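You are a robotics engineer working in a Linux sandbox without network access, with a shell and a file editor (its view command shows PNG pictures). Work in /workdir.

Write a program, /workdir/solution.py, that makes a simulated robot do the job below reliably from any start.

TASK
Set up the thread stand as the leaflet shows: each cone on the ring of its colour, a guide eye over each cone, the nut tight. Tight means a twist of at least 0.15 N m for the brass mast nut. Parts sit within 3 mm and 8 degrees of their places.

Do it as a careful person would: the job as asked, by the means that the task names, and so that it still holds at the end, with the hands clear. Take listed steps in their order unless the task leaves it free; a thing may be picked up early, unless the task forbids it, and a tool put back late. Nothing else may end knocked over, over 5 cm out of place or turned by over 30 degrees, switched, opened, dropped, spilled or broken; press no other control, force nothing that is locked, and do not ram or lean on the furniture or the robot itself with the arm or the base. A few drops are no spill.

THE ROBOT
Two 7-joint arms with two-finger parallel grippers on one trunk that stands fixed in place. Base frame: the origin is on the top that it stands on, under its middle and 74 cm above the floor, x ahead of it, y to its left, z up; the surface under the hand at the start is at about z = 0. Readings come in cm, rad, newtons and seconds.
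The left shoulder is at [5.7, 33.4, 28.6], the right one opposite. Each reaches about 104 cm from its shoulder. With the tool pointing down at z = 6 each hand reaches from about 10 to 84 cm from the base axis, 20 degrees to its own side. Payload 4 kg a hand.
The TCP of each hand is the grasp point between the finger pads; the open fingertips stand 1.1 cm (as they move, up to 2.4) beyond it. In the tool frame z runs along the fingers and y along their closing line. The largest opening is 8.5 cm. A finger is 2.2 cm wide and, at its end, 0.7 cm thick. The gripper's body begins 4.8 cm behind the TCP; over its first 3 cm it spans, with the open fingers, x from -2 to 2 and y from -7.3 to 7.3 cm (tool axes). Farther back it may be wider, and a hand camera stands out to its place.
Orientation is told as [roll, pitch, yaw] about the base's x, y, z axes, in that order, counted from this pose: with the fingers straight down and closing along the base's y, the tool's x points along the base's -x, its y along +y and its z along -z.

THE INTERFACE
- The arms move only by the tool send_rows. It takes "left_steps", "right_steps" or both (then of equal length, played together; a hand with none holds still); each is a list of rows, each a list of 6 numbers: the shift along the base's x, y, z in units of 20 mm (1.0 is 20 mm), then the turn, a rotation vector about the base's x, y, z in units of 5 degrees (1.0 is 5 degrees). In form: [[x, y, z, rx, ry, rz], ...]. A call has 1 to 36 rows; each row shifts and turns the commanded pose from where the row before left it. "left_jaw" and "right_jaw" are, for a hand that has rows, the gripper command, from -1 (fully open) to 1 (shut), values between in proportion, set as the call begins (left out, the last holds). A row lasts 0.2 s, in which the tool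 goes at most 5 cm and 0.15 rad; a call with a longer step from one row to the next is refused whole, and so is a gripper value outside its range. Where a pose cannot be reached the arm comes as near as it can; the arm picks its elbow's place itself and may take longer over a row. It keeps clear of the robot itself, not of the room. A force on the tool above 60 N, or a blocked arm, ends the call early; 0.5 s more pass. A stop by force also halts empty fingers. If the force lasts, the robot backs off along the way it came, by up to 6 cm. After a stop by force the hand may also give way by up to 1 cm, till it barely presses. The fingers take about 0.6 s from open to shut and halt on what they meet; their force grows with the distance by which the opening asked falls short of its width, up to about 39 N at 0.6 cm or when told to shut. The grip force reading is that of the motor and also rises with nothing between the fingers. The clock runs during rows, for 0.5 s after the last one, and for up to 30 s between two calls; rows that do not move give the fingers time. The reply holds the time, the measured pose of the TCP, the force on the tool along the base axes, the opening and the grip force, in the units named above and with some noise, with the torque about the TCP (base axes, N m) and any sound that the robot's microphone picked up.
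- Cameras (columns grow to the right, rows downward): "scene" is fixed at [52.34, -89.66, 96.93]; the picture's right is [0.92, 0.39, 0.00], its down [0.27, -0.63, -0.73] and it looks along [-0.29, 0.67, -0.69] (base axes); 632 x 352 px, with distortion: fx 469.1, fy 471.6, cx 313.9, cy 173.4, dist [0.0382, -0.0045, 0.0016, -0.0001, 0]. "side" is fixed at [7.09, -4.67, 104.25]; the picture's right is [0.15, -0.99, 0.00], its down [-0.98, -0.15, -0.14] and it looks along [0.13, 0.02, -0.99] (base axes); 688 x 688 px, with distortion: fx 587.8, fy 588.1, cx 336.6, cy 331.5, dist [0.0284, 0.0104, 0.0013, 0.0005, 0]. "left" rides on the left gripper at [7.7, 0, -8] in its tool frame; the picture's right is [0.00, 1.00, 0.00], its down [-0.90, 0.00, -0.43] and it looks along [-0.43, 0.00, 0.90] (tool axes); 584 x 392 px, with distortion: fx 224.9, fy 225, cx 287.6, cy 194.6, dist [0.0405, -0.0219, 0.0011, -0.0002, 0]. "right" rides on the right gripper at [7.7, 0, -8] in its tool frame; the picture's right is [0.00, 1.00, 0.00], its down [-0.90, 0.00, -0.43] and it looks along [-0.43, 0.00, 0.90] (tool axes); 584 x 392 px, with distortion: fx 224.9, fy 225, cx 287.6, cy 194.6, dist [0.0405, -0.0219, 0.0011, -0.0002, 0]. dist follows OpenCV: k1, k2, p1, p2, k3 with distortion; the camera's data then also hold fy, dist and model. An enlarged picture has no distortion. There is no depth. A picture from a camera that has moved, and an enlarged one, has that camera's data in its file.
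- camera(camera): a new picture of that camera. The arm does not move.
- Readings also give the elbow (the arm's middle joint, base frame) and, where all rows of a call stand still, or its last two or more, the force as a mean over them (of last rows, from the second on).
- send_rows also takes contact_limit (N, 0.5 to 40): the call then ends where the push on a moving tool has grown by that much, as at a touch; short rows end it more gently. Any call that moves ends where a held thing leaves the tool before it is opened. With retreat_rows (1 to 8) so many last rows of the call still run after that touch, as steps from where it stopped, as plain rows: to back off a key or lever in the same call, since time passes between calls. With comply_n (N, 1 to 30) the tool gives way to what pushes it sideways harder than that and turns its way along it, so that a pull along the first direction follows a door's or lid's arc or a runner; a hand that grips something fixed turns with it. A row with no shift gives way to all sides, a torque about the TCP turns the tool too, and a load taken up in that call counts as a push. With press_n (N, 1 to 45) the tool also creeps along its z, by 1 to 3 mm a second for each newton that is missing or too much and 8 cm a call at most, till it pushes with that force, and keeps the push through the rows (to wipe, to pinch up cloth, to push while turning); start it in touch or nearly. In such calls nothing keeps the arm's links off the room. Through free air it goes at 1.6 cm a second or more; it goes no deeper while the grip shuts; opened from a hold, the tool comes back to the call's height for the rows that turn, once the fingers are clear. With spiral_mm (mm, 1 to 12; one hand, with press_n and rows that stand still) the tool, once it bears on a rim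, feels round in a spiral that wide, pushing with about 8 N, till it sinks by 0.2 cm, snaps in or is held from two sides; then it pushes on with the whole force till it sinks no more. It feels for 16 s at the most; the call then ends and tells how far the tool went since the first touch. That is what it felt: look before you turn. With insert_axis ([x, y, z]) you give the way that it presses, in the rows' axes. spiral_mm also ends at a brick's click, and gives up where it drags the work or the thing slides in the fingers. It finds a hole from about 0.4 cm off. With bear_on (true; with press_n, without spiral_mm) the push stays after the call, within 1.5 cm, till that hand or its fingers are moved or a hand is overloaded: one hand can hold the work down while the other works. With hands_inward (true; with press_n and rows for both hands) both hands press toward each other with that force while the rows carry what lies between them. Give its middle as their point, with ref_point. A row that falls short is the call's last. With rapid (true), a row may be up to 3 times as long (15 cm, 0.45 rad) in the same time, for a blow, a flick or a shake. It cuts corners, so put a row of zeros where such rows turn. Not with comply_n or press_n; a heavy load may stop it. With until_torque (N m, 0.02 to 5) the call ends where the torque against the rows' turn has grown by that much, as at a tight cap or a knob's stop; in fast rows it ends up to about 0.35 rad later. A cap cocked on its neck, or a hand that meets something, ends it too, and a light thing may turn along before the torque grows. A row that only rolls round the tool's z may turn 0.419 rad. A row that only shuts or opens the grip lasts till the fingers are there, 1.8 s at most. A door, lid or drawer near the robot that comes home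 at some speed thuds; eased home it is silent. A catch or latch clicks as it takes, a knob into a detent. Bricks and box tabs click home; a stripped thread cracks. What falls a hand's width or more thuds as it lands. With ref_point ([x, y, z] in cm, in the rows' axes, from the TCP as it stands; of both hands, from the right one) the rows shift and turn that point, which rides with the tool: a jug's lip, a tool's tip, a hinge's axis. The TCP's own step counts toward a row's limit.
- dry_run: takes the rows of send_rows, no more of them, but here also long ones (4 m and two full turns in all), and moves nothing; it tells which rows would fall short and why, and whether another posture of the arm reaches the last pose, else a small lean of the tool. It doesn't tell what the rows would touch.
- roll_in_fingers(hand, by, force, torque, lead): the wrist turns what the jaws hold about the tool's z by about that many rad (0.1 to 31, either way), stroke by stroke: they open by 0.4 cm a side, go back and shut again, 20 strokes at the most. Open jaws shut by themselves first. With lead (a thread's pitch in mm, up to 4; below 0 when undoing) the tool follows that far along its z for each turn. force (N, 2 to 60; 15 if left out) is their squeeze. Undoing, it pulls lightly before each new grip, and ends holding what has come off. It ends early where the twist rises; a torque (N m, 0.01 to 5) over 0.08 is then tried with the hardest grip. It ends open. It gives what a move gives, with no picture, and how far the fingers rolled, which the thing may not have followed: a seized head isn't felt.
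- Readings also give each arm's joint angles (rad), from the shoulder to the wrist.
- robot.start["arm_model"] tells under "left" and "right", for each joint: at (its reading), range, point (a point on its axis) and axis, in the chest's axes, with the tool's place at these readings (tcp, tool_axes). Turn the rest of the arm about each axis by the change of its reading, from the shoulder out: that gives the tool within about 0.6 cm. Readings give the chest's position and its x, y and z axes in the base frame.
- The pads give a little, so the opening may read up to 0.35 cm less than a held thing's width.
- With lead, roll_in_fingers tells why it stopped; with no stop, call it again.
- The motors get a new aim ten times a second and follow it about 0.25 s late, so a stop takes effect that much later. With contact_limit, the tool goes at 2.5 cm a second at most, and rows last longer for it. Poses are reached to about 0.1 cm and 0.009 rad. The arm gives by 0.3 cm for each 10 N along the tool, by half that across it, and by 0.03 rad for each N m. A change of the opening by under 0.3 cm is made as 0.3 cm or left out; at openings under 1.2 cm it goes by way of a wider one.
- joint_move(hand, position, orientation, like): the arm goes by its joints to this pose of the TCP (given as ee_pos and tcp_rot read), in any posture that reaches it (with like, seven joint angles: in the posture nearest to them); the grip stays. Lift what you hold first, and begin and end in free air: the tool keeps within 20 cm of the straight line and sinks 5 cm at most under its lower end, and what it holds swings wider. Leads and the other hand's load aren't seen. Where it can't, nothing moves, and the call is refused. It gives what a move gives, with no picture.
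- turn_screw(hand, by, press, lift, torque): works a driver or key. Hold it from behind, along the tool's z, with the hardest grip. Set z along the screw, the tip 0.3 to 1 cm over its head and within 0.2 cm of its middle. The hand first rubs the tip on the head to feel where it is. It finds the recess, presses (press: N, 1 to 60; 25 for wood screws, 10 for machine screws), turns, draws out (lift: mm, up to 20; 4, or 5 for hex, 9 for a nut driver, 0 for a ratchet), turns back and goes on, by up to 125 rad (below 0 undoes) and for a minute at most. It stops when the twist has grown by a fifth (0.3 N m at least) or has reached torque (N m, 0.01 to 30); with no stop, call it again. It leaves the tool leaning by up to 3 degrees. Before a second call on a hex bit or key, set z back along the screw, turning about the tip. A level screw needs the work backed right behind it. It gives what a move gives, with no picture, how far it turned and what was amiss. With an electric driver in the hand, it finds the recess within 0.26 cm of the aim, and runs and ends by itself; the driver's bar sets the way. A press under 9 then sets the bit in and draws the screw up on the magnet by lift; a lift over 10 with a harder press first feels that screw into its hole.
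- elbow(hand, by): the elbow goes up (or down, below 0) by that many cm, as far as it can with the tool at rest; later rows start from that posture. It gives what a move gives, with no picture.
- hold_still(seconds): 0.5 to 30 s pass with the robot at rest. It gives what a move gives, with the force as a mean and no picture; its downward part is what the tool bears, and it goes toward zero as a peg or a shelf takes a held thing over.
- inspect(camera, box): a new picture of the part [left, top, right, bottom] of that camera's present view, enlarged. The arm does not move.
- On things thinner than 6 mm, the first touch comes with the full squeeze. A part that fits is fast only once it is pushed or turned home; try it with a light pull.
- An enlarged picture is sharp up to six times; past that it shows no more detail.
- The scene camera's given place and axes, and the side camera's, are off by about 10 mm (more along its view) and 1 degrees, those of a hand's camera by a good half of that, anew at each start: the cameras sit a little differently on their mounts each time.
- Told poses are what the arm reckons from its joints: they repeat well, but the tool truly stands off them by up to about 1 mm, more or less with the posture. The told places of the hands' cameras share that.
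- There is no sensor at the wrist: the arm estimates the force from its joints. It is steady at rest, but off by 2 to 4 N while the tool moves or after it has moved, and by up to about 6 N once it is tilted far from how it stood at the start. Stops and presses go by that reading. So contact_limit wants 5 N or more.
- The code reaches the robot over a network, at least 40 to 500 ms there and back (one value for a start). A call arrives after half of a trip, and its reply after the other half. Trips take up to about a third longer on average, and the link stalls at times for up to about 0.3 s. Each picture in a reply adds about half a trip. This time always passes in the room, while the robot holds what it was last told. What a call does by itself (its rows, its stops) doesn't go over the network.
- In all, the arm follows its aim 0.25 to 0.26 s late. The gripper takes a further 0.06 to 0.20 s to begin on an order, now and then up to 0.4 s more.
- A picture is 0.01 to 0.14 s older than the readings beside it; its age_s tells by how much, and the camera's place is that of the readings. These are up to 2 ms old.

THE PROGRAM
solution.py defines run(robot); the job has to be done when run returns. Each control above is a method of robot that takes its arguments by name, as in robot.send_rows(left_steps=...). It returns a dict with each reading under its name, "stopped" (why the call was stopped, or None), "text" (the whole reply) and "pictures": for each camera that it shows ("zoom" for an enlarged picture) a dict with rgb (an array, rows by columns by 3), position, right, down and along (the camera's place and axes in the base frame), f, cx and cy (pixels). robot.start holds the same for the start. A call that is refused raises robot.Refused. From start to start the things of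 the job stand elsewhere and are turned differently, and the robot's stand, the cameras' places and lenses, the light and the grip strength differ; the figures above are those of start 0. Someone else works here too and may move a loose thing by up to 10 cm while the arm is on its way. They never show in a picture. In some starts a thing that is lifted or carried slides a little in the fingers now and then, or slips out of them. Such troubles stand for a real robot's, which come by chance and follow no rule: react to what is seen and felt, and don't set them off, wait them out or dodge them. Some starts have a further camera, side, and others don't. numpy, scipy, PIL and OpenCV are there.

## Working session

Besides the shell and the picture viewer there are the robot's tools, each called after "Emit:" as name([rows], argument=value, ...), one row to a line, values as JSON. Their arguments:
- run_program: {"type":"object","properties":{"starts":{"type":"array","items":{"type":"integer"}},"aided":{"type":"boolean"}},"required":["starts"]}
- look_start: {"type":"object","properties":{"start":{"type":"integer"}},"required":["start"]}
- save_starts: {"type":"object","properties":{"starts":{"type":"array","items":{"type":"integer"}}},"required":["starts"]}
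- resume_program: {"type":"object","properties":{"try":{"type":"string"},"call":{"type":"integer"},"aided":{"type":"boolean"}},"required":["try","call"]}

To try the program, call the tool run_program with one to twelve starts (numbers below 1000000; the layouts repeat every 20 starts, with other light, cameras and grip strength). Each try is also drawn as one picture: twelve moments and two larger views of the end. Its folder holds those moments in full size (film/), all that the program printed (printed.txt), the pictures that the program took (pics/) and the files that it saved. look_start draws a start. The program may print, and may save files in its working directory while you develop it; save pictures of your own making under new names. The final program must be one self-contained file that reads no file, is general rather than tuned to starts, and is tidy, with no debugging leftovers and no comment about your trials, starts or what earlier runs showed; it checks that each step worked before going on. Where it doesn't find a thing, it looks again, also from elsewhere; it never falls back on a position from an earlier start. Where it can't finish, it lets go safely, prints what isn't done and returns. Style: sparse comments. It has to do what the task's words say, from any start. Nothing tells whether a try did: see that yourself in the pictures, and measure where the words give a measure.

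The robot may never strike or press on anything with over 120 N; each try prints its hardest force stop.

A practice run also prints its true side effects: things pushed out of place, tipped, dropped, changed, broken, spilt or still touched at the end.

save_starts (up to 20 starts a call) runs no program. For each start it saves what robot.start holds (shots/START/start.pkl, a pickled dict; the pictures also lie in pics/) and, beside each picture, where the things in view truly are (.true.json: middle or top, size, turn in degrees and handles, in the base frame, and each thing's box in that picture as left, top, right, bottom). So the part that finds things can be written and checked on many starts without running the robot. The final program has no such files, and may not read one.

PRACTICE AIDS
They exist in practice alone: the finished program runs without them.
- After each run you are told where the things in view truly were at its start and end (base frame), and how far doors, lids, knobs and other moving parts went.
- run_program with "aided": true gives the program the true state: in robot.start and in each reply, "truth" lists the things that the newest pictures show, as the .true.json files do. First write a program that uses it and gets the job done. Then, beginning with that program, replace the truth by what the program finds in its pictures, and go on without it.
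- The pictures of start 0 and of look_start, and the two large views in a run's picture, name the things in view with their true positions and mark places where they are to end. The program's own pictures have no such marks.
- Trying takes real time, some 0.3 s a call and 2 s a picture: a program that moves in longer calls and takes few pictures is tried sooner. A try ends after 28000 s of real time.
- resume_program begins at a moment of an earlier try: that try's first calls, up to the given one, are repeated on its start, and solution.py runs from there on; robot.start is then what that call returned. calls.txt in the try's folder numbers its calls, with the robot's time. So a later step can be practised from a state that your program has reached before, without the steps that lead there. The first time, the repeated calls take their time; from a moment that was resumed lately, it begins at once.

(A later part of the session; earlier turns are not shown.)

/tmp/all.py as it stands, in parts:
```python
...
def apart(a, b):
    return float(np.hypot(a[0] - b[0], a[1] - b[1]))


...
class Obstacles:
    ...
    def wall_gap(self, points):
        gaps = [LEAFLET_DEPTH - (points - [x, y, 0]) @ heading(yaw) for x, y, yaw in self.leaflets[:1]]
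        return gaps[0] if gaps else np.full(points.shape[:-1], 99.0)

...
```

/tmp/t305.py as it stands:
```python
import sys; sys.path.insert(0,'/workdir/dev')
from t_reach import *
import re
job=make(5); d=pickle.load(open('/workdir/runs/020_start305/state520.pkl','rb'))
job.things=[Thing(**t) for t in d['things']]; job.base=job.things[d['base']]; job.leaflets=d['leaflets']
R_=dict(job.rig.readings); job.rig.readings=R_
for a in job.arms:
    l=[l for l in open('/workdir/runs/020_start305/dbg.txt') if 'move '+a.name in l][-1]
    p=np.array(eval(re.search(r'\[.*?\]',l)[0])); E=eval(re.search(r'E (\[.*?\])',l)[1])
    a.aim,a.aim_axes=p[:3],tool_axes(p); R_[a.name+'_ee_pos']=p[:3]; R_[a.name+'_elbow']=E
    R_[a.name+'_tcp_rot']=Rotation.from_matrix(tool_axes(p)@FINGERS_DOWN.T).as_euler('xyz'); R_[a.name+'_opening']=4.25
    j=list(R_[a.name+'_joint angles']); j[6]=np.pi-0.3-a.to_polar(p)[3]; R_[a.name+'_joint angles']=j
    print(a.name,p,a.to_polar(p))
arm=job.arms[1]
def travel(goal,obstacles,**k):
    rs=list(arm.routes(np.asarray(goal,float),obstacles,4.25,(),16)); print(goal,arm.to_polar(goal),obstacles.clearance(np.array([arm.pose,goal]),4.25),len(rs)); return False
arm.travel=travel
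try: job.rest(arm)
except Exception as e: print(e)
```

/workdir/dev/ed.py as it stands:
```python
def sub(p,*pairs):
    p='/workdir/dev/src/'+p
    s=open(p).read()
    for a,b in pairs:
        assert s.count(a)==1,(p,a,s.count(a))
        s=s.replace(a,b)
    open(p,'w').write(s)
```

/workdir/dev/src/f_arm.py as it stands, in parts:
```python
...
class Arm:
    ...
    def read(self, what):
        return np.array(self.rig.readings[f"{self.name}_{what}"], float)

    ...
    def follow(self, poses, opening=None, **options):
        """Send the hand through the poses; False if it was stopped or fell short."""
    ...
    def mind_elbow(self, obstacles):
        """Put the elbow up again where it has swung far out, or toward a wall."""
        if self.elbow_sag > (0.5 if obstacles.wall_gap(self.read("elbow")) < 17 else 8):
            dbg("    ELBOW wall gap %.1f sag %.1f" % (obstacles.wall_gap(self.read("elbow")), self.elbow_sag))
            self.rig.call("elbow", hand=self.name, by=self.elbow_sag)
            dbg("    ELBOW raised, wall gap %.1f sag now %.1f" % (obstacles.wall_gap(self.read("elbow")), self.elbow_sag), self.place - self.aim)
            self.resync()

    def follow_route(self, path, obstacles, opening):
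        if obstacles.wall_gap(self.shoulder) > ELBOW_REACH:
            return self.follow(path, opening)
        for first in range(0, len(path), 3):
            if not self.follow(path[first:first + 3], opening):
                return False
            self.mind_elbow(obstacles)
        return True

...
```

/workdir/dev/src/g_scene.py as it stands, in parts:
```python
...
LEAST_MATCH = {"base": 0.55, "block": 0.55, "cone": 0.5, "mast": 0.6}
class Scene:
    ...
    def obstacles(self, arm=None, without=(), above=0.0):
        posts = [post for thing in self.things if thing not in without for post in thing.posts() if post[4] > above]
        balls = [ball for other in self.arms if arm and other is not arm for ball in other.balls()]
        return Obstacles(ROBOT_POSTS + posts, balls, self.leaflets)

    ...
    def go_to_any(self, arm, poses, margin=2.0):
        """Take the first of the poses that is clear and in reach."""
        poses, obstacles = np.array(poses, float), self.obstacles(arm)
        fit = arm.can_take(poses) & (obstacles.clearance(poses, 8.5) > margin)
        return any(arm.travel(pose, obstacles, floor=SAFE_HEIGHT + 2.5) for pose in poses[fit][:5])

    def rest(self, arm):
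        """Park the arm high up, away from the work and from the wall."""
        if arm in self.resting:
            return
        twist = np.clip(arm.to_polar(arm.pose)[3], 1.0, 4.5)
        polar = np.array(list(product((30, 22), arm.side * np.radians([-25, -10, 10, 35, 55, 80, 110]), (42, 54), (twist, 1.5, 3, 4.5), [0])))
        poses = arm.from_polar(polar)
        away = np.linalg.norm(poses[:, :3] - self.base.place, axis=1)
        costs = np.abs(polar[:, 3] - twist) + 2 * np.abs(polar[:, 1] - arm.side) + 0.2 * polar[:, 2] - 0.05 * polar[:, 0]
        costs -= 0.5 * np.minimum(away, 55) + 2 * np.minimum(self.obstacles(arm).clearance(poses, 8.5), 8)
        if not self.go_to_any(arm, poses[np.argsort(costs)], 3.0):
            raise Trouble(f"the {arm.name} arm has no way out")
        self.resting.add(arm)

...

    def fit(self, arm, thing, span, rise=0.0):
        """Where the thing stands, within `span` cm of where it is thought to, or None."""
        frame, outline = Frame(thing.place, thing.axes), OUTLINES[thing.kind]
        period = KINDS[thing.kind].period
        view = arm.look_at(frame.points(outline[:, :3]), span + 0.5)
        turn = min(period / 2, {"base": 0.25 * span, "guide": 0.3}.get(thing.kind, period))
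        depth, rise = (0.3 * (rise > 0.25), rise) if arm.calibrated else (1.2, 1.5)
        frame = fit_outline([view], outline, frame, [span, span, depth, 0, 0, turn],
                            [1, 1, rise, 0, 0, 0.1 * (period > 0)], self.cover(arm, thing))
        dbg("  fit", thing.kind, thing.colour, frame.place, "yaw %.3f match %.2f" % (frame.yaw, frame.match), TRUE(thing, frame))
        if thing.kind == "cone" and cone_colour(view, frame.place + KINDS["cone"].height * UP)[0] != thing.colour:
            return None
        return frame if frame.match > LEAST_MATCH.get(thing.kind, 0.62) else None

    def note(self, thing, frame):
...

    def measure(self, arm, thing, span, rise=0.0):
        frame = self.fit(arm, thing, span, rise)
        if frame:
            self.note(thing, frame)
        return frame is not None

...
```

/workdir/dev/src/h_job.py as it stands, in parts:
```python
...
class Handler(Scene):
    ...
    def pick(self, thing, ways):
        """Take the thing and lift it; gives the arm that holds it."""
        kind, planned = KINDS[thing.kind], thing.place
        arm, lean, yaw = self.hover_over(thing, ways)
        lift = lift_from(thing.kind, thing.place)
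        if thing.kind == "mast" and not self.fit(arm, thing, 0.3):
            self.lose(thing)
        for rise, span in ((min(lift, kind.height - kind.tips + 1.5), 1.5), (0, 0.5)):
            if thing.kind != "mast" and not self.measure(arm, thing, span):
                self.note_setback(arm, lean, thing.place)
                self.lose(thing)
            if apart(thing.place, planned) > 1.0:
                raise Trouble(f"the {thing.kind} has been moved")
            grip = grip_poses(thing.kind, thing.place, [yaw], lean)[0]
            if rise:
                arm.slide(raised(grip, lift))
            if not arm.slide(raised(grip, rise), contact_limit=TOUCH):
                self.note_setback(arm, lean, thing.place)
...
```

```bash
cd /workdir/dev; python3 - <<'E'
from ed import sub
sub('f_arm.py',
('''(0.5 if obstacles.wall_gap(self.read("elbow")) < 17 else 8)''','''(0.4 if obstacles.wall_gap(self.read("elbow")) < 18 else 8)'''),
('''by=self.elbow_sag)''','''by=self.elbow_sag + 0.5)'''),
('''        for first in range(0, len(path), 3):
            if not self.follow(path[first:first + 3], opening):''','''        for first in range(0, len(path), 2):
            if not self.follow(path[first:first + 2], opening):'''))
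sub('g_scene.py',
('''        if not self.go_to_any(arm, poses[np.argsort(costs)], 3.0):
            raise''','''        poses, bearings = poses[np.argsort(costs)], polar[np.argsort(costs), 1]
        if not any(self.go_to_any(arm, poses[bearings == bearing], 3.0) for bearing in dict.fromkeys(bearings)):
            raise'''),
('''    def fit(self, arm, thing, span, rise=0.0):
        """Where the thing stands, within `span` cm of where it is thought to, or None."""''','''    def fit(self, arm, thing, span, rise=0.0, just_seen=False):
        """Where the thing stands, within `span` cm of where it is thought to, or None."""'''),
('''        return frame if frame.match > LEAST_MATCH.get(thing.kind, 0.62) else None
''','''        confirmed = just_seen and apart(frame.place, thing.place) < 0.15
        return frame if frame.match > (0.45 if confirmed else LEAST_MATCH.get(thing.kind, 0.62)) else None
'''),
('''    def measure(self, arm, thing, span, rise=0.0):
        frame = self.fit(arm, thing, span, rise)''','''    def measure(self, arm, thing, span, rise=0.0, just_seen=False):
        frame = self.fit(arm, thing, span, rise, just_seen)'''))
sub('h_job.py',
('''not self.measure(arm, thing, span):
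                self.note_setback''','''not self.measure(arm, thing, span, just_seen=not rise):
                self.note_setback'''))
E
cd ..; python3 dev/build.py; python3 /tmp/t305.py | awk '{print $NF}' | tr '\n' ' '
```

```text
1802 lines
] ] 0 0 0 0 0 6 6 6 5 6 6 6 5 5 out 
```

Emit:
run_program(starts=[320,321,322,323,324,325,326,327,328,329,330,331], aided=true)

```text
start 320: the program ran to its end; ended at 799 s after 426 calls; force stops 0; side effects: none; picture: runs/021_start320/film.png
truly, at the start (base frame, cm): thread stand base middle [26.5, 0.2, 2.7], turned -90.0 degrees; felt washer middle [10.2, 9.8, 0.4], turned 77.0 degrees; cone holder middle [23.0, -13.9, 1.7], turned 24.0 degrees; felt washer middle [24.8, 34.6, 0.4], turned 28.0 degrees; cone holder middle [11.6, -7.1, 1.7], turned -178.0 degrees; felt washer middle [0.6, 21.9, 0.4], turned 103.0 degrees; cone holder middle [22.3, -36.5, 1.7], turned 140.0 degrees; blue thread cone middle [38.4, 25.8, 5.0], turned -104.0 degrees; red thread cone middle [41.5, -12.5, 5.0], turned 90.0 degrees; yellow thread cone middle [38.8, 17.2, 5.0], turned 83.0 degrees; stand mast middle [41.3, -3.5, 10.1], turned -91.0 degrees; thread guide middle [33.5, -22.5, 0.8], turned -91.0 degrees; brass mast nut middle [26.9, 15.7, 0.7], turned 12.0 degrees; leaflet middle [58.3, -11.4, 13.3], turned -91.0 degrees; green thread cone middle [43.0, -22.0, 5.0], turned 90.0 degrees; mast block middle [41.3, -3.5, 1.8], turned -91.0 degrees
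truly, at the end (base frame, cm): thread stand base middle [26.5, 0.2, 2.7], turned -90.0 degrees; felt washer middle [31.9, 0.3, 1.8], turned 45.0 degrees; cone holder middle [23.7, 4.8, 3.9], turned 40.0 degrees; felt washer middle [23.7, 4.9, 1.8], turned 53.0 degrees; cone holder middle [31.9, 0.3, 3.9], turned -155.0 degrees; felt washer middle [23.8, -4.4, 1.8], turned 0.0 degrees; cone holder middle [23.8, -4.5, 3.9], turned 157.0 degrees; blue thread cone middle [32.0, 0.3, 7.2], turned -126.0 degrees; red thread cone middle [23.7, 4.9, 7.2], turned 83.0 degrees; yellow thread cone middle [23.8, -4.5, 7.2], turned 38.0 degrees; stand mast middle [26.5, 0.2, 10.7], turned -87.0 degrees; thread guide middle [27.8, 0.2, 18.2], turned -91.0 degrees; brass mast nut middle [26.5, 0.2, 19.7], turned -11.0 degrees; chest section middle [22.8, -54.5, 1.2], turned -79.0 degrees; form plate middle [21.5, -67.5, 1.3], turned -84.0 degrees; hip section middle [32.7, -54.6, 1.2], turned -102.0 degrees
Trying again: the washer slipped out of the fingers.
The thread stand is set up.

start 321: the program ran to its end; ended at 637 s after 366 calls; force stops 0; side effects: none; picture: runs/021_start321/film.png
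truly, at the start (base frame, cm): thread stand base middle [24.6, -7.2, 2.7], turned 178.0 degrees; felt washer middle [30.5, 33.2, 0.4], turned 25.0 degrees; cone holder middle [29.8, 9.7, 1.7], turned 60.0 degrees; felt washer middle [20.8, 14.0, 0.4], turned 162.0 degrees; cone holder middle [18.9, -33.7, 1.7], turned -75.0 degrees; felt washer middle [50.8, 23.0, 0.4], turned -42.0 degrees; cone holder middle [26.9, -28.7, 1.7], turned -154.0 degrees; blue thread cone middle [39.8, 20.4, 5.0], turned -73.0 degrees; red thread cone middle [47.2, -16.1, 5.0], turned -124.0 degrees; yellow thread cone middle [46.2, 4.3, 5.0], turned 50.0 degrees; stand mast middle [39.3, -5.5, 10.1], turned -93.0 degrees; thread guide middle [38.2, -29.9, 0.8], turned -65.0 degrees; brass mast nut middle [15.2, 6.5, 0.7], turned 64.0 degrees; green thread cone middle [48.0, -27.0, 5.0], turned 90.0 degrees; leaflet middle [63.8, -7.2, 13.3], turned -91.0 degrees; mast block middle [39.3, -5.5, 1.8], turned -93.0 degrees
truly, at the end (base frame, cm): thread stand base middle [24.6, -7.2, 2.7], turned 178.0 degrees; felt washer middle [24.4, -12.7, 1.8], turned -40.0 degrees; cone holder middle [29.4, -4.8, 3.9], turned 43.0 degrees; felt washer middle [29.4, -4.7, 1.8], turned 114.0 degrees; cone holder middle [24.4, -12.7, 3.9], turned -63.0 degrees; felt washer middle [20.1, -4.4, 1.8], turned -100.0 degrees; cone holder middle [20.0, -4.4, 3.9], turned -157.0 degrees; blue thread cone middle [24.4, -12.7, 7.2], turned -120.0 degrees; red thread cone middle [29.4, -4.8, 7.2], turned -126.0 degrees; yellow thread cone middle [20.0, -4.5, 7.2], turned 17.0 degrees; stand mast middle [24.6, -7.2, 10.7], turned -123.0 degrees; thread guide middle [25.8, -6.6, 18.2], turned -63.0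 degrees; brass mast nut middle [24.6, -7.2, 19.7], turned 25.0 degrees; chest section middle [27.8, -59.5, 1.2], turned -79.0 degrees; form plate middle [26.5, -72.5, 1.3], turned -84.0 degrees; hip section middle [37.7, -59.6, 1.2], turned -102.0 degrees
The thread stand is set up.

start 322: the program ran to its end; ended at 877 s after 487 calls; force stops 0; side effects: none; picture: runs/021_start322/film.png
truly, at the start (base frame, cm): thread stand base middle [30.1, 5.0, 2.7], turned -88.0 degrees; felt washer middle [45.7, 35.7, 0.4], turned 75.0 degrees; cone holder middle [13.7, -15.2, 1.7], turned 23.0 degrees; felt washer middle [29.2, 38.3, 0.4], turned -8.0 degrees; cone holder middle [35.1, -9.8, 1.7], turned -175.0 degrees; felt washer middle [21.3, 23.5, 0.4], turned 7.0 degrees; cone holder middle [24.6, -11.9, 1.7], turned -143.0 degrees; blue thread cone middle [42.4, 24.8, 5.0], turned 100.0 degrees; red thread cone middle [46.8, -3.8, 5.0], turned -113.0 degrees; yellow thread cone middle [46.8, 16.0, 5.0], turned 92.0 degrees; stand mast middle [46.8, 7.0, 10.1], turned -67.0 degrees; thread guide middle [34.1, -23.2, 0.8], turned 146.0 degrees; brass mast nut middle [13.9, 14.7, 0.7], turned 135.0 degrees; mast block middle [46.8, 7.0, 1.8], turned -67.0 degrees; green thread cone middle [48.0, -17.0, 5.0], turned 90.0 degrees; leaflet middle [63.9, 18.3, 13.3], turned -89.0 degrees
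truly, at the end (base frame, cm): thread stand base middle [30.1, 5.0, 2.7], turned -88.0 degrees; felt washer middle [35.6, 5.1, 1.8], turned 19.0 degrees; cone holder middle [27.5, 0.2, 3.9], turned 1.0 degrees; felt washer middle [27.3, 9.6, 1.8], turned -67.0 degrees; cone holder middle [27.3, 9.6, 3.9], turned -150.0 degrees; felt washer middle [27.5, 0.3, 1.8], turned -13.0 degrees; cone holder middle [35.5, 5.1, 3.9], turned -141.0 degrees; blue thread cone middle [35.5, 5.2, 7.2], turned 73.0 degrees; red thread cone middle [27.3, 9.6, 7.2], turned -119.0 degrees; yellow thread cone middle [27.6, 0.3, 7.2], turned 18.0 degrees; stand mast middle [30.1, 5.0, 10.7], turned -87.0 degrees; thread guide middle [29.5, 3.9, 18.2], turned 152.0 degrees; brass mast nut middle [30.1, 5.0, 19.7], turned 101.0 degrees; form plate middle [26.5, -62.5, 1.3], turned -84.0 degrees; chest section middle [27.8, -49.5, 1.2], turned -79.0 degrees; belly section middle [36.1, -62.0, 1.2], turned -95.0 degrees
Trying again: the washer is not where it was.
Trying again: the mast does not go on.
Trying again: the guide does not sit right in the fingers.
Trying again: the guide slipped out of the fingers.
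The thread stand is set up.

start 323: the program ran to its end; ended at 726 s after 421 calls; force stops 0; side effects: none; picture: runs/021_start323/film.png
truly, at the start (base frame, cm): thread stand base middle [24.2, 6.3, 2.7], turned -89.0 degrees; felt washer middle [17.5, 28.3, 0.4], turned 29.0 degrees; cone holder middle [13.4, -17.7, 1.7], turned -90.0 degrees; felt washer middle [28.1, 25.6, 0.4], turned -20.0 degrees; cone holder middle [33.7, -8.4, 1.7], turned 156.0 degrees; felt washer middle [28.9, 39.4, 0.4], turned 19.0 degrees; cone holder middle [13.4, -10.1, 1.7], turned -97.0 degrees; blue thread cone middle [40.4, 30.2, 5.0], turned -41.0 degrees; red thread cone middle [25.0, -10.4, 5.0], turned -82.0 degrees; yellow thread cone middle [40.0, 17.8, 5.0], turned 13.0 degrees; stand mast middle [42.1, 5.6, 10.1], turned -87.0 degrees; thread guide middle [31.5, -22.7, 0.8], turned -55.0 degrees; brass mast nut middle [5.8, 12.8, 0.7], turned -68.0 degrees; mast block middle [42.1, 5.6, 1.8], turned -87.0 degrees; leaflet middle [58.2, 6.9, 13.3], turned -91.0 degrees; green thread cone middle [43.0, -17.0, 5.0], turned 90.0 degrees
truly, at the end (base frame, cm): thread stand base middle [24.2, 6.3, 2.7], turned -89.0 degrees; felt washer middle [21.6, 1.5, 1.8], turned 50.0 degrees; cone holder middle [21.6, 1.5, 3.9], turned -126.0 degrees; felt washer middle [29.6, 6.4, 1.8], turned -19.0 degrees; cone holder middle [29.6, 6.3, 3.9], turned 172.0 degrees; felt washer middle [21.4, 10.9, 1.8], turned 21.0 degrees; cone holder middle [21.4, 10.9, 3.9], turned -58.0 degrees; blue thread cone middle [29.6, 6.3, 7.2], turned -85.0 degrees; red thread cone middle [21.4, 10.9, 7.2], turned -33.0 degrees; yellow thread cone middle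 [21.6, 1.5, 7.2], turned -61.0 degrees; stand mast middle [24.2, 6.2, 10.7], turned -89.0 degrees; thread guide middle [25.6, 6.2, 18.2], turned -90.0 degrees; brass mast nut middle [24.2, 6.2, 19.7], turned -104.0 degrees; form plate middle [21.5, -62.5, 1.3], turned -84.0 degrees; chest section middle [22.8, -49.5, 1.2], turned -79.0 degrees; belly section middle [31.1, -62.0, 1.2], turned -95.0 degrees
Trying again: the cone does not sit right in the fingers.
The thread stand is set up.

start 324: the program ran to its end; ended at 1314 s after 1200 calls; force stops 0; side effects: none; picture: runs/021_start324/film.png
truly, at the start (base frame, cm): thread stand base middle [25.6, -9.2, 2.7], turned -94.0 degrees; felt washer middle [36.4, 8.5, 0.4], turned 49.0 degrees; cone holder middle [25.9, -30.6, 1.7], turned -75.0 degrees; felt washer middle [27.8, 21.3, 0.4], turned 136.0 degrees; cone holder middle [30.1, -39.6, 1.7], turned -9.0 degrees; felt washer middle [13.4, 11.5, 0.4], turned -92.0 degrees; cone holder middle [19.5, -32.4, 1.7], turned -106.0 degrees; blue thread cone middle [48.6, 16.2, 5.0], turned -61.0 degrees; red thread cone middle [46.0, -22.9, 5.0], turned 124.0 degrees; yellow thread cone middle [36.9, 20.7, 5.0], turned -3.0 degrees; stand mast middle [47.2, -9.1, 10.1], turned -106.0 degrees; thread guide middle [18.4, -47.9, 0.8], turned -87.0 degrees; brass mast nut middle [44.9, -1.7, 0.7], turned 104.0 degrees; green thread cone middle [48.0, -32.0, 5.0], turned 90.0 degrees; leaflet middle [63.6, -11.0, 13.3], turned -90.0 degrees; mast block middle [47.2, -9.1, 1.8], turned -106.0 degrees
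truly, at the end (base frame, cm): thread stand base middle [25.6, -9.2, 2.7], turned -94.0 degrees; felt washer middle [23.2, -4.3, 1.8], turned 53.0 degrees; cone holder middle [23.3, -4.4, 3.9], turned -34.0 degrees; felt washer middle [22.6, -13.6, 1.8], turned 71.0 degrees; felt washer middle [31.0, -9.6, 1.8], turned -135.0 degrees; cone holder middle [22.6, -13.7, 3.9], turned -94.0 degrees; blue thread cone middle [31.0, -9.7, 7.2], turned -95.0 degrees; red thread cone middle [23.4, -4.4, 7.2], turned 172.0 degrees; yellow thread cone middle [36.5, 10.0, 2.4], turned -60.0 degrees; stand mast middle [47.2, -9.1, 10.1], turned -106.0 degrees; thread guide middle [18.4, -47.9, 0.8], turned -87.0 degrees; brass mast nut middle [44.9, -1.7, 0.7], turned 104.0 degrees; chest section middle [27.8, -64.5, 1.2], turned -79.0 degrees; hip section middle [37.8, -64.5, 1.2], turned -102.0 degrees
Trying again: the cone slipped out of the fingers.
Trying again: no yellow cone was found.
Trying again: no yellow cone was found.
Trying again: no yellow cone was found.
Trying again: no yellow cone was found.
Trying again: no yellow cone was found.
Trying again: no yellow cone was found.
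Trying again: no yellow cone was found.
Giving up: too many attempts failed.
Not done: fitting the yellow cone, fitting the mast, fitting the guide, fitting the nut, tightening the nut, setting the guide's eyes over the cones.

start 325: the program ran to its end; ended at 951 s after 619 calls; force stops 0; side effects: none; picture: runs/021_start325/film.png
truly, at the start (base frame, cm): thread stand base middle [27.8, 10.2, 2.7], turned -134.0 degrees; felt washer middle [12.9, 20.5, 0.4], turned -39.0 degrees; cone holder middle [11.0, 3.4, 1.7], turned 134.0 degrees; felt washer middle [36.0, 29.1, 0.4], turned -107.0 degrees; cone holder middle [-8.0, 10.5, 1.7], turned -168.0 degrees; felt washer middle [29.5, 42.3, 0.4], turned 52.0 degrees; cone holder middle [8.6, -3.7, 1.7], turned -91.0 degrees; blue thread cone middle [49.5, 16.4, 5.0], turned -15.0 degrees; red thread cone middle [45.4, 6.4, 5.0], turned 121.0 degrees; yellow thread cone middle [51.6, 27.9, 5.0], turned 118.0 degrees; stand mast middle [35.7, -3.2, 10.1], turned -145.0 degrees; thread guide middle [2.1, -16.2, 0.8], turned -110.0 degrees; brass mast nut middle [2.0, 12.1, 0.7], turned 46.0 degrees; leaflet middle [48.3, -13.0, 13.3], turned -135.0 degrees; mast block middle [35.7, -3.2, 1.8], turned -145.0 degrees; green thread cone middle [21.9, -17.7, 5.0], turned 45.0 degrees
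truly, at the end (base frame, cm): thread stand base middle [27.8, 10.2, 2.7], turned -134.0 degrees; felt washer middle [22.5, 8.7, 1.8], turned -9.0 degrees; cone holder middle [29.0, 15.4, 3.9], turned 120.0 degrees; felt washer middle [31.7, 6.4, 1.8], turned -149.0 degrees; cone holder middle [31.7, 6.4, 3.9], turned 144.0 degrees; felt washer middle [29.1, 15.4, 1.8], turned -7.0 degrees; cone holder middle [22.6, 8.7, 3.9], turned -76.0 degrees; blue thread cone middle [31.7, 6.4, 7.2], turned -6.0 degrees; red thread cone middle [29.0, 15.4, 7.2], turned 147.0 degrees; yellow thread cone middle [22.6, 8.6, 7.2], turned 74.0 degrees; stand mast middle [27.8, 10.2, 10.7], turned -133.0 degrees; thread guide middle [28.1, 11.5, 18.2], turned -15.0 degrees; brass mast nut middle [27.8, 10.2, 19.7], turned 4.0 degrees; green thread cone middle [21.9, -17.7, 5.0], turned 45.0 degrees; leaflet middle [48.3, -13.0, 13.3], turned -135.0 degrees
Trying again: the cone does not sit right in the fingers.
The thread stand is set up.

start 326: the program ran to its end; ended at 876 s after 554 calls; force stops 0; side effects: none; picture: runs/021_start326/film.png
truly, at the start (base frame, cm): thread stand base middle [26.3, 42.7, 2.7], turned -97.0 degrees; felt washer middle [17.9, 82.1, 0.4], turned -71.0 degrees; cone holder middle [46.2, 30.9, 1.7], turned 2.0 degrees; felt washer middle [10.0, 64.8, 0.4], turned 177.0 degrees; cone holder middle [17.4, 28.6, 1.7], turned -97.0 degrees; felt washer middle [50.4, 70.9, 0.4], turned -100.0 degrees; cone holder middle [18.7, 20.7, 1.7], turned 65.0 degrees; blue thread cone middle [33.6, 64.5, 5.0], turned 139.0 degrees; red thread cone middle [38.1, 8.2, 5.0], turned 179.0 degrees; yellow thread cone middle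 [32.5, 78.5, 5.0], turned -25.0 degrees; stand mast middle [43.8, 39.0, 10.1], turned -79.0 degrees; thread guide middle [30.4, 21.9, 0.8], turned -54.0 degrees; brass mast nut middle [10.9, 10.2, 0.7], turned -73.0 degrees; hip section middle [37.7, -9.5, 1.2], turned -102.0 degrees; mast block middle [43.8, 39.0, 1.8], turned -79.0 degrees; rib section middle [46.5, -9.5, 1.2], turned -86.0 degrees
truly, at the end (base frame, cm): thread stand base middle [26.3, 42.7, 2.7], turned -97.0 degrees; felt washer middle [31.7, 42.1, 1.8], turned -130.0 degrees; cone holder middle [24.3, 47.7, 3.9], turned -38.0 degrees; felt washer middle [23.1, 38.5, 1.8], turned 105.0 degrees; cone holder middle [23.1, 38.4, 3.9], turned -45.0 degrees; felt washer middle [24.3, 47.8, 1.8], turned -80.0 degrees; cone holder middle [31.7, 42.0, 3.9], turned 126.0 degrees; blue thread cone middle [31.7, 42.1, 7.2], turned 105.0 degrees; red thread cone middle [24.3, 47.7, 7.2], turned -105.0 degrees; yellow thread cone middle [23.1, 38.5, 7.2], turned -72.0 degrees; stand mast middle [26.3, 42.7, 10.7], turned -32.0 degrees; thread guide middle [25.8, 44.0, 18.2], turned 20.0 degrees; brass mast nut middle [26.3, 42.7, 19.7], turned -50.0 degrees; midriff section middle [26.3, -51.9, 1.2], turned -108.0 degrees
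Trying again: the washer slipped out of the fingers.
Trying again: the cone slipped out of the fingers.
Trying again: the guide slipped out of the fingers.
Giving up: too many attempts failed.
Not done: setting the guide's eyes over the cones.

start 327: the program ran to its end; ended at 761 s after 409 calls; force stops 0; side effects: none; picture: runs/021_start327/film.png
truly, at the start (base frame, cm): thread stand base middle [27.4, -10.3, 2.7], turned -89.0 degrees; felt washer middle [45.2, 11.7, 0.4], turned 10.0 degrees; cone holder middle [8.9, -42.8, 1.7], turned 31.0 degrees; felt washer middle [25.8, 13.7, 0.4], turned -11.0 degrees; cone holder middle [7.8, -17.7, 1.7], turned -112.0 degrees; felt washer middle [37.0, 10.6, 0.4], turned -106.0 degrees; cone holder middle [20.3, -35.4, 1.7], turned 133.0 degrees; blue thread cone middle [36.7, 18.8, 5.0], turned 101.0 degrees; red thread cone middle [45.7, -45.5, 5.0], turned 154.0 degrees; yellow thread cone middle [47.6, -1.3, 5.0], turned -45.0 degrees; stand mast middle [45.9, -12.2, 10.1], turned -65.0 degrees; thread guide middle [33.6, -35.4, 0.8], turned -22.0 degrees; brass mast nut middle [32.4, 3.3, 0.7], turned 36.0 degrees; green thread cone middle [48.0, -32.0, 5.0], turned 90.0 degrees; leaflet middle [63.3, -11.0, 13.3], turned -91.0 degrees; mast block middle [45.9, -12.2, 1.8], turned -65.0 degrees
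truly, at the end (base frame, cm): thread stand base middle [27.4, -10.3, 2.7], turned -89.0 degrees; felt washer middle [24.6, -5.7, 1.8], turned 109.0 degrees; cone holder middle [24.8, -15.0, 3.9], turned 145.0 degrees; felt washer middle [32.8, -10.2, 1.8], turned -62.0 degrees; cone holder middle [32.8, -10.2, 3.9], turned -93.0 degrees; felt washer middle [24.7, -15.1, 1.8], turned -134.0 degrees; cone holder middle [24.6, -5.7, 3.9], turned 179.0 degrees; blue thread cone middle [32.8, -10.2, 7.2], turned 79.0 degrees; red thread cone middle [24.6, -5.7, 7.2], turned -134.0 degrees; yellow thread cone middle [24.8, -15.0, 7.2], turned -44.0 degrees; stand mast middle [27.4, -10.4, 10.7], turned -27.0 degrees; thread guide middle [26.7, -9.2, 18.2], turned 31.0 degrees; brass mast nut middle [27.4, -10.3, 19.7], turned 22.0 degrees; chest section middle [27.8, -64.5, 1.2], turned -79.0 degrees; hip section middle [37.8, -64.5, 1.2], turned -102.0 degrees
The thread stand is set up.

start 328: the program ran to its end; ended at 725 s after 386 calls; force stops 0; side effects: none; picture: runs/021_start328/film.png
truly, at the start (base frame, cm): thread stand base middle [31.2, -7.1, 2.7], turned -88.0 degrees; felt washer middle [15.3, 26.3, 0.4], turned 14.0 degrees; cone holder middle [23.9, -23.2, 1.7], turned 74.0 degrees; felt washer middle [10.0, 7.6, 0.4], turned -100.0 degrees; cone holder middle [24.4, -32.8, 1.7], turned 94.0 degrees; felt washer middle [28.9, 20.0, 0.4], turned -147.0 degrees; cone holder middle [16.5, -9.7, 1.7], turned 24.0 degrees; blue thread cone middle [47.0, 8.1, 5.0], turned 125.0 degrees; red thread cone middle [14.3, -21.9, 5.0], turned -7.0 degrees; yellow thread cone middle [50.1, 21.7, 5.0], turned -79.0 degrees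; stand mast middle [46.7, -10.2, 10.1], turned -88.0 degrees; thread guide middle [34.9, -28.3, 0.8], turned 27.0 degrees; brass mast nut middle [25.6, 9.1, 0.7], turned -44.0 degrees; mast block middle [46.7, -10.2, 1.8], turned -88.0 degrees; green thread cone middle [48.0, -27.0, 5.0], turned 90.0 degrees; leaflet middle [63.1, -8.9, 13.3], turned -92.0 degrees
truly, at the end (base frame, cm): thread stand base middle [31.2, -7.1, 2.7], turned -89.0 degrees; felt washer middle [28.7, -11.7, 1.8], turned 63.0 degrees; cone holder middle [28.4, -2.5, 3.9], turned 83.0 degrees; felt washer middle [28.4, -2.4, 1.8], turned -92.0 degrees; cone holder middle [28.6, -11.8, 3.9], turned 101.0 degrees; felt washer middle [36.5, -7.0, 1.8], turned -175.0 degrees; cone holder middle [36.6, -6.9, 3.9], turned 23.0 degrees; blue thread cone middle [36.6, -6.9, 7.2], turned 104.0 degrees; red thread cone middle [28.4, -2.5, 7.2], turned -28.0 degrees; yellow thread cone middle [28.6, -11.8, 7.2], turned 178.0 degrees; stand mast middle [31.2, -7.1, 10.7], turned -88.0 degrees; thread guide middle [30.5, -5.9, 18.2], turned 32.0 degrees; brass mast nut middle [31.2, -7.1, 19.7], turned -75.0 degrees; chest section middle [27.8, -59.5, 1.2], turned -79.0 degrees; form plate middle [26.5, -72.5, 1.3], turned -84.0 degrees; hip section middle [37.7, -59.6, 1.2], turned -102.0 degrees
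The thread stand is set up.

start 329: the program ran to its end; ended at 1136 s after 1281 calls; force stops 0; side effects: none; picture: runs/021_start329/film.png
truly, at the start (base frame, cm): thread stand base middle [31.6, -5.9, 2.7], turned -94.0 degrees; felt washer middle [46.0, 13.8, 0.4], turned 62.0 degrees; cone holder middle [26.8, -22.5, 1.7], turned -58.0 degrees; felt washer middle [54.3, 25.6, 0.4], turned 5.0 degrees; cone holder middle [25.3, -33.4, 1.7], turned 71.0 degrees; felt washer middle [34.1, 13.1, 0.4], turned 57.0 degrees; cone holder middle [14.9, -17.0, 1.7], turned -131.0 degrees; blue thread cone middle [33.3, 22.9, 5.0], turned 25.0 degrees; red thread cone middle [47.2, -15.2, 5.0], turned 100.0 degrees; yellow thread cone middle [35.8, -23.9, 5.0], turned 71.0 degrees; stand mast middle [47.7, -5.1, 10.1], turned -95.0 degrees; thread guide middle [36.7, -40.9, 0.8], turned -95.0 degrees; brass mast nut middle [31.2, -30.8, 0.7], turned 91.0 degrees; leaflet middle [63.1, -4.1, 13.3], turned -89.0 degrees; mast block middle [47.7, -5.1, 1.8], turned -95.0 degrees; rib section middle [46.5, -59.5, 1.2], turned -86.0 degrees
truly, at the end (base frame, cm): thread stand base middle [31.6, -5.9, 2.7], turned -94.0 degrees; felt washer middle [29.2, -1.1, 1.8], turned 27.0 degrees; cone holder middle [29.2, -1.1, 3.9], turned -46.0 degrees; felt washer middle [28.6, -10.5, 1.8], turned -37.0 degrees; cone holder middle [28.6, -10.4, 3.9], turned 83.0 degrees; felt washer middle [36.9, -6.3, 1.8], turned 24.0 degrees; cone holder middle [37.0, -6.3, 3.9], turned -104.0 degrees; blue thread cone middle [43.5, 15.8, 2.4], turned 67.0 degrees; red thread cone middle [47.2, -15.2, 5.0], turned 100.0 degrees; yellow thread cone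 middle [35.8, -23.9, 5.0], turned 71.0 degrees; stand mast middle [47.7, -5.1, 10.1], turned -95.0 degrees; thread guide middle [36.7, -40.9, 0.8], turned -95.0 degrees; brass mast nut middle [31.2, -30.8, 0.7], turned 91.0 degrees; chest section middle [27.8, -59.5, 1.2], turned -79.0 degrees; form plate middle [26.5, -72.5, 1.3], turned -84.0 degrees; hip section middle [37.8, -59.5, 1.2], turned -102.0 degrees
Trying again: the cone slipped out of the fingers.
Trying again: no blue cone was found.
Trying again: no blue cone was found.
Trying again: no blue cone was found.
Trying again: no blue cone was found.
Trying again: no blue cone was found.
Trying again: no blue cone was found.
Trying again: no blue cone was found.
Giving up: too many attempts failed.
Not done: fitting the blue cone, fitting the red cone, fitting the yellow cone, fitting the mast, fitting the guide, fitting the nut, tightening the nut, setting the guide's eyes over the cones.

start 330: the program ran to its end; ended at 1185 s after 1276 calls; force stops 0; side effects: none; picture: runs/021_start330/film.png
truly, at the start (base frame, cm): thread stand base middle [20.2, -6.0, 2.7], turned 10.0 degrees; felt washer middle [32.0, 15.3, 0.4], turned -41.0 degrees; cone holder middle [36.8, -27.0, 1.7], turned 100.0 degrees; felt washer middle [35.0, 28.2, 0.4], turned -24.0 degrees; cone holder middle [23.8, -30.1, 1.7], turned -9.0 degrees; felt washer middle [11.5, 10.3, 0.4], turned -97.0 degrees; cone holder middle [17.3, -26.7, 1.7], turned 93.0 degrees; blue thread cone middle [40.9, 18.5, 5.0], turned 93.0 degrees; red thread cone middle [38.2, -11.6, 5.0], turned 48.0 degrees; yellow thread cone middle [47.8, 8.2, 5.0], turned -97.0 degrees; stand mast middle [47.6, -9.5,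 10.1], turned -101.0 degrees; thread guide middle [33.2, -42.6, 0.8], turned -72.0 degrees; brass mast nut middle [46.1, -0.2, 0.7], turned 61.0 degrees; green thread cone middle [48.0, -27.0, 5.0], turned 90.0 degrees; leaflet middle [63.2, -3.5, 13.3], turned -90.0 degrees; mast block middle [47.6, -9.5, 1.8], turned -101.0 degrees
truly, at the end (base frame, cm): thread stand base middle [20.2, -6.0, 2.7], turned 10.0 degrees; felt washer middle [25.3, -7.8, 1.8], turned -93.0 degrees; cone holder middle [25.4, -7.9, 3.9], turned 88.0 degrees; felt washer middle [16.2, -9.5, 1.8], turned -124.0 degrees; cone holder middle [19.3, -0.7, 3.9], turned -14.0 degrees; felt washer middle [19.3, -0.6, 1.8], turned -105.0 degrees; cone holder middle [16.1, -9.6, 3.9], turned 103.0 degrees; blue thread cone middle [19.3, -0.7, 7.2], turned 47.0 degrees; red thread cone middle [45.4, -16.6, 2.4], turned -146.0 degrees; yellow thread cone middle [25.4, -7.9, 7.2], turned -132.0 degrees; stand mast middle [47.6, -9.5, 10.1], turned -101.0 degrees; thread guide middle [33.2, -42.6, 0.8], turned -72.0 degrees; brass mast nut middle [46.1, -0.2, 0.7], turned 61.0 degrees; chest section middle [27.8, -59.5, 1.2], turned -79.0 degrees; form plate middle [26.5, -72.5, 1.3], turned -84.0 degrees; hip section middle [37.8, -59.5, 1.2], turned -102.0 degrees
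truly, parts that move: light switch rocker turns from -7 (shut) to 7 (open) degrees: 7 at the start, 7 to 7 on the way, 7 at the end
Trying again: the washer slipped out of the fingers.
Trying again: the washer slipped out of the fingers.
Trying again: the holder slipped out of the fingers.
Trying again: the cone slipped out of the fingers.
Trying again: no red cone was found.
Trying again: no red cone was found.
Trying again: no red cone was found.
Trying again: no red cone was found.
Trying again: no red cone was found.
Trying again: no red cone was found.
Trying again: no red cone was found.
Giving up: too many attempts failed.
Not done: fitting the red cone, fitting the mast, fitting the guide, fitting the nut, tightening the nut, setting the guide's eyes over the cones.

start 331: the program ran to its end; ended at 501 s after 469 calls; force stops 0; side effects: none; picture: runs/021_start331/film.png
truly, at the start (base frame, cm): thread stand base middle [31.2, 6.0, 2.7], turned 5.0 degrees; felt washer middle [37.7, 31.8, 0.4], turned -174.0 degrees; cone holder middle [10.4, -19.4, 1.7], turned 9.0 degrees; felt washer middle [14.4, 23.1, 0.4], turned -2.0 degrees; cone holder middle [29.9, -8.8, 1.7], turned 155.0 degrees; felt washer middle [28.0, 22.3, 0.4], turned 96.0 degrees; cone holder middle [17.3, -1.0, 1.7], turned -177.0 degrees; blue thread cone middle [19.1, 33.7, 5.0], turned 94.0 degrees; red thread cone middle [32.0, -16.5, 5.0], turned -21.0 degrees; yellow thread cone middle [44.8, 22.2, 5.0], turned 113.0 degrees; stand mast middle [46.5, 6.7, 10.1], turned -96.0 degrees; thread guide middle [20.4, -29.2, 0.8], turned -177.0 degrees; brass mast nut middle [20.5, -19.5, 0.7], turned -179.0 degrees; green thread cone middle [48.0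, -17.0, 5.0], turned 90.0 degrees; leaflet middle [62.5, 1.6, 13.3], turned -91.0 degrees; mast block middle [46.5, 6.7, 1.8], turned -96.0 degrees
truly, at the end (base frame, cm): thread stand base middle [31.2, 6.0, 2.7], turned 5.0 degrees; felt washer middle [30.7, 11.3, 1.8], turned 124.0 degrees; cone holder middle [30.6, 11.3, 3.9], turned 67.0 degrees; felt washer middle [26.8, 2.8, 1.8], turned 20.0 degrees; cone holder middle [37.3, -0.9, 3.1], turned 161.0 degrees; felt washer middle [36.0, 3.7, 1.8], turned 72.0 degrees; cone holder middle [36.1, 3.8, 3.9], turned 144.0 degrees; blue thread cone middle [19.1, 33.7, 5.0], turned 94.0 degrees; red thread cone middle [32.0, -16.5, 5.0], turned -21.0 degrees; yellow thread cone middle [44.8, 22.2, 5.0], turned 113.0 degrees; stand mast middle [46.5, 6.7, 10.1], turned -96.0 degrees; thread guide middle [20.4, -29.2, 0.8], turned -177.0 degrees; brass mast nut middle [20.5, -19.5, 0.7], turned -179.0 degrees; form plate middle [26.5, -62.5, 1.3], turned -84.0 degrees; chest section middle [27.8, -49.5, 1.2], turned -79.0 degrees; belly section middle [36.1, -62.0, 1.2], turned -95.0 degrees
Trying again: the holder is not where it was.
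Trying again: the holder slipped out of the fingers.
Trying again: the holder is not where it was.
Trying again: the holder is not where it was.
Trying again: the holder is not where it was.
Trying again: the holder is not where it was.
Trying again: the holder is not where it was.
Trying again: the holder is not where it was.
Trying again: the holder is not where it was.
Trying again: the holder is not where it was.
Giving up: too many attempts failed.
Not done: fitting the holder, fitting the yellow cone, fitting the blue cone, fitting the red cone, fitting the mast, fitting the guide, fitting the nut, tightening the nut, setting the guide's eyes over the cones.
```

```bash
cd /workdir; for s in 324 329 330 331; do echo == $s; grep -B7 -A4 "^DROP \(cone\|holder\)" runs/021_start$s/dbg.txt | grep -v "^right joints\|^chest" | cut -c1-230; grep "TRUTH new" runs/021_start$s/dbg.txt | tail -4; done
```

```text
== 324
    move right [37.02,20.68,8.15,-2.09,0.] miss [-0.04,-0.01,-0.05] [-5.33,0.77,-1.6] F [0.,1.1,-0.4] sag 1 E [29.,-6.,52.] o 6.43  
    move right [37.01,20.67,8.14,-2.09,-0.] miss [0.01,0.04,-0.02] [7.2,0.46,-1.28] F [0.4,1.2,0.] sag 1 E [29.,-7.,52.] o 4.6  
  gripped 4.6 25.2
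    move right [37.02,20.68,12.65,-2.09,0.] miss [-0.02,0.03,0.03] [2.56,0.83,-1.03] F [0.1,0.3,-1.6] sag 1 E [28.,-8.,54.] o 4.6  
  hold cone [-0.03,0.11,0.08] [-7.05,4.94,0.] sq 4.80 match 0.88 #92 c255 true-err [0.13, -0.0, 0.04]
    let down [4.5,4.5,4.5,5.5,8.5,11.5,14.5,15.5,15.5,15.5,15.5,14.5,11.5,8.5,7.1]
    move right [22.61,-13.5,15.14,-2.3,0.] miss [7.7,13.95,7.73] [5.01,-7.98,88.29] F [0.5,0.9,0.2] sag 1 E [18.,-25.,68.] o 3.64 stopped in row 8 (right hand): the held thing left the tool; the commanded pose is now the measured 
DROP cone [30.31,0.45,22.87] .48, -25.3, 68.01]
heard: thud
TRUTH new place yellow thread cone [36.5,10.,2.4] tilt 95 yaw -60.0 c258
== 329
    move left [33.24,22.92,8.14,2.49,-0.] miss [0.01,0.02,-0.01] [0.24,3.6,-0.87] F [-0.5,-1.,1.6] sag 0 E [19.,22.,67.] o 4.61  
  gripped 4.61 18.3
    move left [33.24,22.93,12.65,2.49,-0.] miss [-0.,-0.02,-0.03] [-0.13,3.12,0.3] F [0.9,-0.1,-1.3] sag 0 E [15.,25.,69.] o 4.61  
  hold cone [-0.,-0.,0.02] [-0.81,-2.75,0.] sq 4.80 match 0.84 #73 c223 true-err [-0.06, -0.03, 0.01]
  hold cone [-0.,-0.,0.02] [-0.84,-2.76,-0.01] sq 4.80 match 0.84 #74 c223 true-err [-0.06, -0.03, 0.01]
    let down [4.5,4.5,4.5,4.5,4.5,4.5,6.5,7.5,8.5,8.5,8.5,7.1]
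    move left [36.92,-6.16,15.21,2.03,-0.] miss [-0.28,21.58,-2.6] [7.27,1.48,316.92] F [0.4,0.3,-0.2] sag 1 E [17.,20.,67.] o 3.77 stopped in row 5 (left hand): the held thing left the tool; the commanded pose is now the measured
DROP cone [36.64,15.42,12.61] lbow: [4.89, -32.8, 70.6]
left joints allow a turn about the tool's z of: [4.014, -4.538]
stopped in row 5 (left hand): the held thing left the tool; the commanded pose is now the measured one
TRUTH new place green thread cone [48.,-27.,5.] tilt 0 yaw 90.0 c9
TRUTH new place blue thread cone [43.7,16.,2.4] tilt 96 yaw 67.0 c226
== 330
    move right [36.85,-27.14,3.53,-2.36,0.] miss [-0.06,-0.03,-0.1] [1.42,1.41,-1.81] F [-2.1,0.5,-1.7] sag 0 E [28.,-31.,64.] o 5.16  
    move right [36.84,-27.15,3.51,-2.36,0.] miss [-0.05,-0.02,-0.07] [1.42,1.41,-1.44] F [-2.3,0.5,-1.4] sag 0 E [28.,-31.,64.] o 3.6  
  gripped 3.6 26.
    move right [36.83,-27.15,8.03,-2.36,0.] miss [0.,-0.05,0.03] [1.42,1.41,-3.16] F [-3.,1.9,-3.6] sag 0 E [23.,-32.,67.] o 3.6  
  hold holder [0.01,0.09,-0.01] [-0.4,3.82,-0.] sq 3.55 match 0.99 #61 c191 true-err [0.05, -0.15, 0.01]
    let down [4.5,4.5,4.5,4.5,5.5,8.5,9.5,9.5,9.5,8.5,8.5,8.5,8.5,6.9]
    move right [25.36,-8.05,10.35,-0.87,-0.] miss [9.27,-11.95,-1.29] [-3.76,-8.26,-987.84] F [-1.8,-0.2,-4.2] sag 0 E [22.,-29.,67.] o 2.56 stopped in row 6 (right hand): the held thing left the tool; the commanded pose is now th
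DROP holder [34.63,-20.,9.06] t_elbow: [22.1, -29.21, 67.31]
stopped in row 6 (right hand): the held thing left the tool; the commanded pose is now the measured one
--
    move left [38.27,-11.69,8.16,1.05,0.] miss [0.02,-0.04,0.01] [-1.39,0.8,1.44] F [-1.4,0.6,-0.9] sag 4 E [35.,16.,54.] o 4.72  
  gripped 4.72 24.3
    move left [38.28,-11.7,12.65,1.05,0.] miss [-0.03,0.03,0.07] [-1.11,0.64,1.15] F [-0.3,1.9,-0.8] sag 4 E [34.,17.,56.] o 4.72  
  hold cone [-0.12,-0.15,0.06] [-1.55,0.48,0.] sq 4.80 match 0.79 #113 c333 true-err [0.0, -0.11, 0.11]
  hold cone [-0.12,-0.14,0.1] [-1.71,-2.04,-0.03] sq 4.80 match 0.66 #114 c333 true-err [-0.01, -0.12, 0.15]
    let down [4.5,7.5,10.5,13.5,15.5,15.5,15.5,15.5,15.5,13.5,10.5,8.5,7.1]
    move left [16.13,-9.46,15.21,0.7,0.] miss [12.09,-2.61,8.45] [-1.62,-8.19,203.91] F [-0.5,0.3,1.4] sag 3 E [27.,18.,62.] o 3.76 stopped in row 7 (left hand): the held thing left the tool; the commanded pose is now the measured
DROP cone [28.22,-12.07,23.66] : [3.8, -33.2, 70.6]
left joints allow a turn about the tool's z of: [2.793, -5.061]
heard: thud
TRUTH new place cone holder [36.,-23.2,1.7] tilt 0 yaw 109.0 c194
TRUTH new place red thread cone [44.7,-16.7,2.6] tilt 93 yaw -171.0 c336
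TRUTH new place red thread cone [45.7,-16.1,2.5] tilt 95 yaw -139.0 c337
TRUTH new place red thread cone [45.4,-16.6,2.4] tilt 95 yaw -146.0 c341
== 331
    move right [39.33,-9.17,3.53,-1.7,0.] miss [0.02,-0.05,0.02] [0.26,1.98,-0.3] F [1.2,-1.2,1.] sag 1 E [32.,-25.,61.] o 5.16  
    move right [39.33,-9.18,3.53,-1.7,0.] miss [0.03,-0.03,0.04] [0.26,1.98,-0.24] F [1.1,-1.3,1.5] sag 1 E [32.,-25.,61.] o 3.55  
  gripped 3.55 21.3
    move right [39.34,-9.19,8.03,-1.7,0.] miss [-0.03,-0.01,0.08] [0.26,1.98,-0.19] F [-0.6,-0.7,-1.7] sag 1 E [30.,-27.,63.] o 3.55  
  hold holder [0.02,-0.04,-0.02] [0.44,3.75,0.] sq 3.55 match 0.98 #65 c223 true-err [-0.07, -0.18, 0.02]
    let down [4.5,5.5,8.5,8.5,8.5,8.5,8.5,8.5,6.9]
    move right [30.7,11.26,10.49,-1.22,-0.] miss [5.12,-8.62,1.69] [1.7,0.44,-203.62] F [0.7,-0.9,1.5] sag 2 E [29.,-22.,62.] o 2.56 stopped in row 6 (right hand): the held thing left the tool; the commanded pose is now the measur
DROP holder [35.82,2.64,12.18] ght_elbow: [29.09, -21.61, 61.9]
stopped in row 6 (right hand): the held thing left the tool; the commanded pose is now the measured one
TRUTH new place cone holder [39.4,-9.,1.7] tilt 0 yaw 150.0 c203
```

```bash
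cd /workdir; awk '/STEP square up/{f=1} f' runs/021_start326/dbg.txt | grep -v "move " | cut -c1-200 | head -24;  awk '/STEP square up/{f=1} f' runs/021_start326/dbg.txt | head -16 | cut -c1-200
```

```text
STEP square up 777.6 c472 real 1255
  fit guide  [26.34,42.63,17.42] yaw -0.362 match 0.98 #150 c475 true-err [0.24, -1.47, 0.02] 0.3
  guide is off by -13.2 deg
pick guide [26.34,42.63,17.41] left [0.,196.77] cost 0.0
STEP square up 789.5 c482 real 1274
  fit guide  [26.35,42.63,17.42] yaw -0.197 match 1.00 #151 c485 true-err [0.45, -1.37, 0.02] -0.3
  guide is off by -3.7 deg
pick guide [26.35,42.63,17.41] left [0.,206.21] cost 0.0
STEP square up 800.9 c492 real 1292
  fit guide  [26.33,42.61,17.4] yaw -0.203 match 1.00 #152 c495 true-err [0.43, -1.39, 0.0] -0.7
  guide is off by -4.1 deg
pick guide [26.33,42.61,17.41] left [0.,213.35] cost 0.0
STEP square up 812.7 c502 real 1312
  fit guide  [26.32,42.63,17.43] yaw -0.201 match 1.00 #153 c505 true-err [0.42, -1.37, 0.03] -0.5
  guide is off by -3.9 deg
pick guide [26.32,42.63,17.41] left [0.,213.5] cost 0.0
STEP square up 824.5 c512 real 1331
  fit guide  [26.32,42.61,17.42] yaw -0.186 match 0.99 #154 c515 true-err [0.52, -1.39, 0.02] -0.7
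  guide is off by -3.1 deg
pick guide [26.32,42.61,17.41] left [0.,206.84] cost 0.0
STEP square up 835.9 c522 real 1348
  fit guide  [26.33,42.63,17.42] yaw -0.187 match 1.00 #155 c525 true-err [0.53, -1.37, 0.02] 0.3
  guide is off by -3.2 deg
pick guide [26.33,42.63,17.41] left [0.,206.76] cost 0.0
STEP square up 777.6 c472 real 1255
    move left [18.96,40.62,27.51,3.4,0.] miss [-0.03,0.02,-0.] [1.29,-4.83,-0.21] F [0.4,2.8,-1.7] sag 0 E [-9.,30.,68.] o 3.81  
  fit guide  [26.34,42.63,17.42] yaw -0.362 match 0.98 #150 c475 true-err [0.24, -1.47, 0.02] 0.3
  guide is off by -13.2 deg
pick guide [26.34,42.63,17.41] left [0.,196.77] cost 0.0
    move left [26.34,42.63,25.52,3.43,0.] miss [0.01,0.,0.03] [0.,0.,-3.14] F [0.6,2.3,1.4] sag 0 E [0.,32.,70.] o 4.22  
    move left [26.34,42.63,20.52,-2.85,0.] miss [-0.01,-0.01,-0.01] [0.,0.,-3.14] F [1.8,1.8,-0.3] sag 0 E [3.,33.,71.] o 4.22  
    move left [26.34,42.63,20.52,-2.85,0.] miss [-0.03,-0.02,-0.02] [0.57,-1.92,-2.51] F [1.9,2.2,0.2] sag 0 E [3.,33.,71.] o 2.72  
    move left [26.34,42.63,20.52,3.63,0.] miss [0.01,0.01,-0.02] [-2.7,0.83,-1.42] F [-0.9,3.1,-0.4] sag 0 E [3.,33.,71.] o 2.72  
    move left [26.34,42.63,20.52,-2.65,-0.] miss [0.01,0.01,-0.02] [-2.52,0.48,-1.13] F [0.3,2.4,-0.9] sag 0 E [3.,33.,71.] o 4.25  
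    move left [26.34,42.63,25.52,-2.65,-0.] miss [-0.03,0.01,0.05] [-1.43,-1.57,-0.91] F [-0.1,1.1,-4.4] sag 0 E [0.,32.,70.] o 4.25  
STEP square up 789.5 c482 real 1274
    move left [19.67,38.78,27.51,3.67,0.] miss [-0.01,-0.04,-0.02] [3.49,-6.07,-2.01] F [1.5,2.5,-0.4] sag 0 E [-9.,30.,68.] o 4.25  
  fit guide  [26.35,42.63,17.42] yaw -0.197 match 1.00 #151 c485 true-err [0.45, -1.37, 0.02] -0.3
  guide is off by -3.7 deg
pick guide [26.35,42.63,17.41] left [0.,206.21] cost 0.0
```

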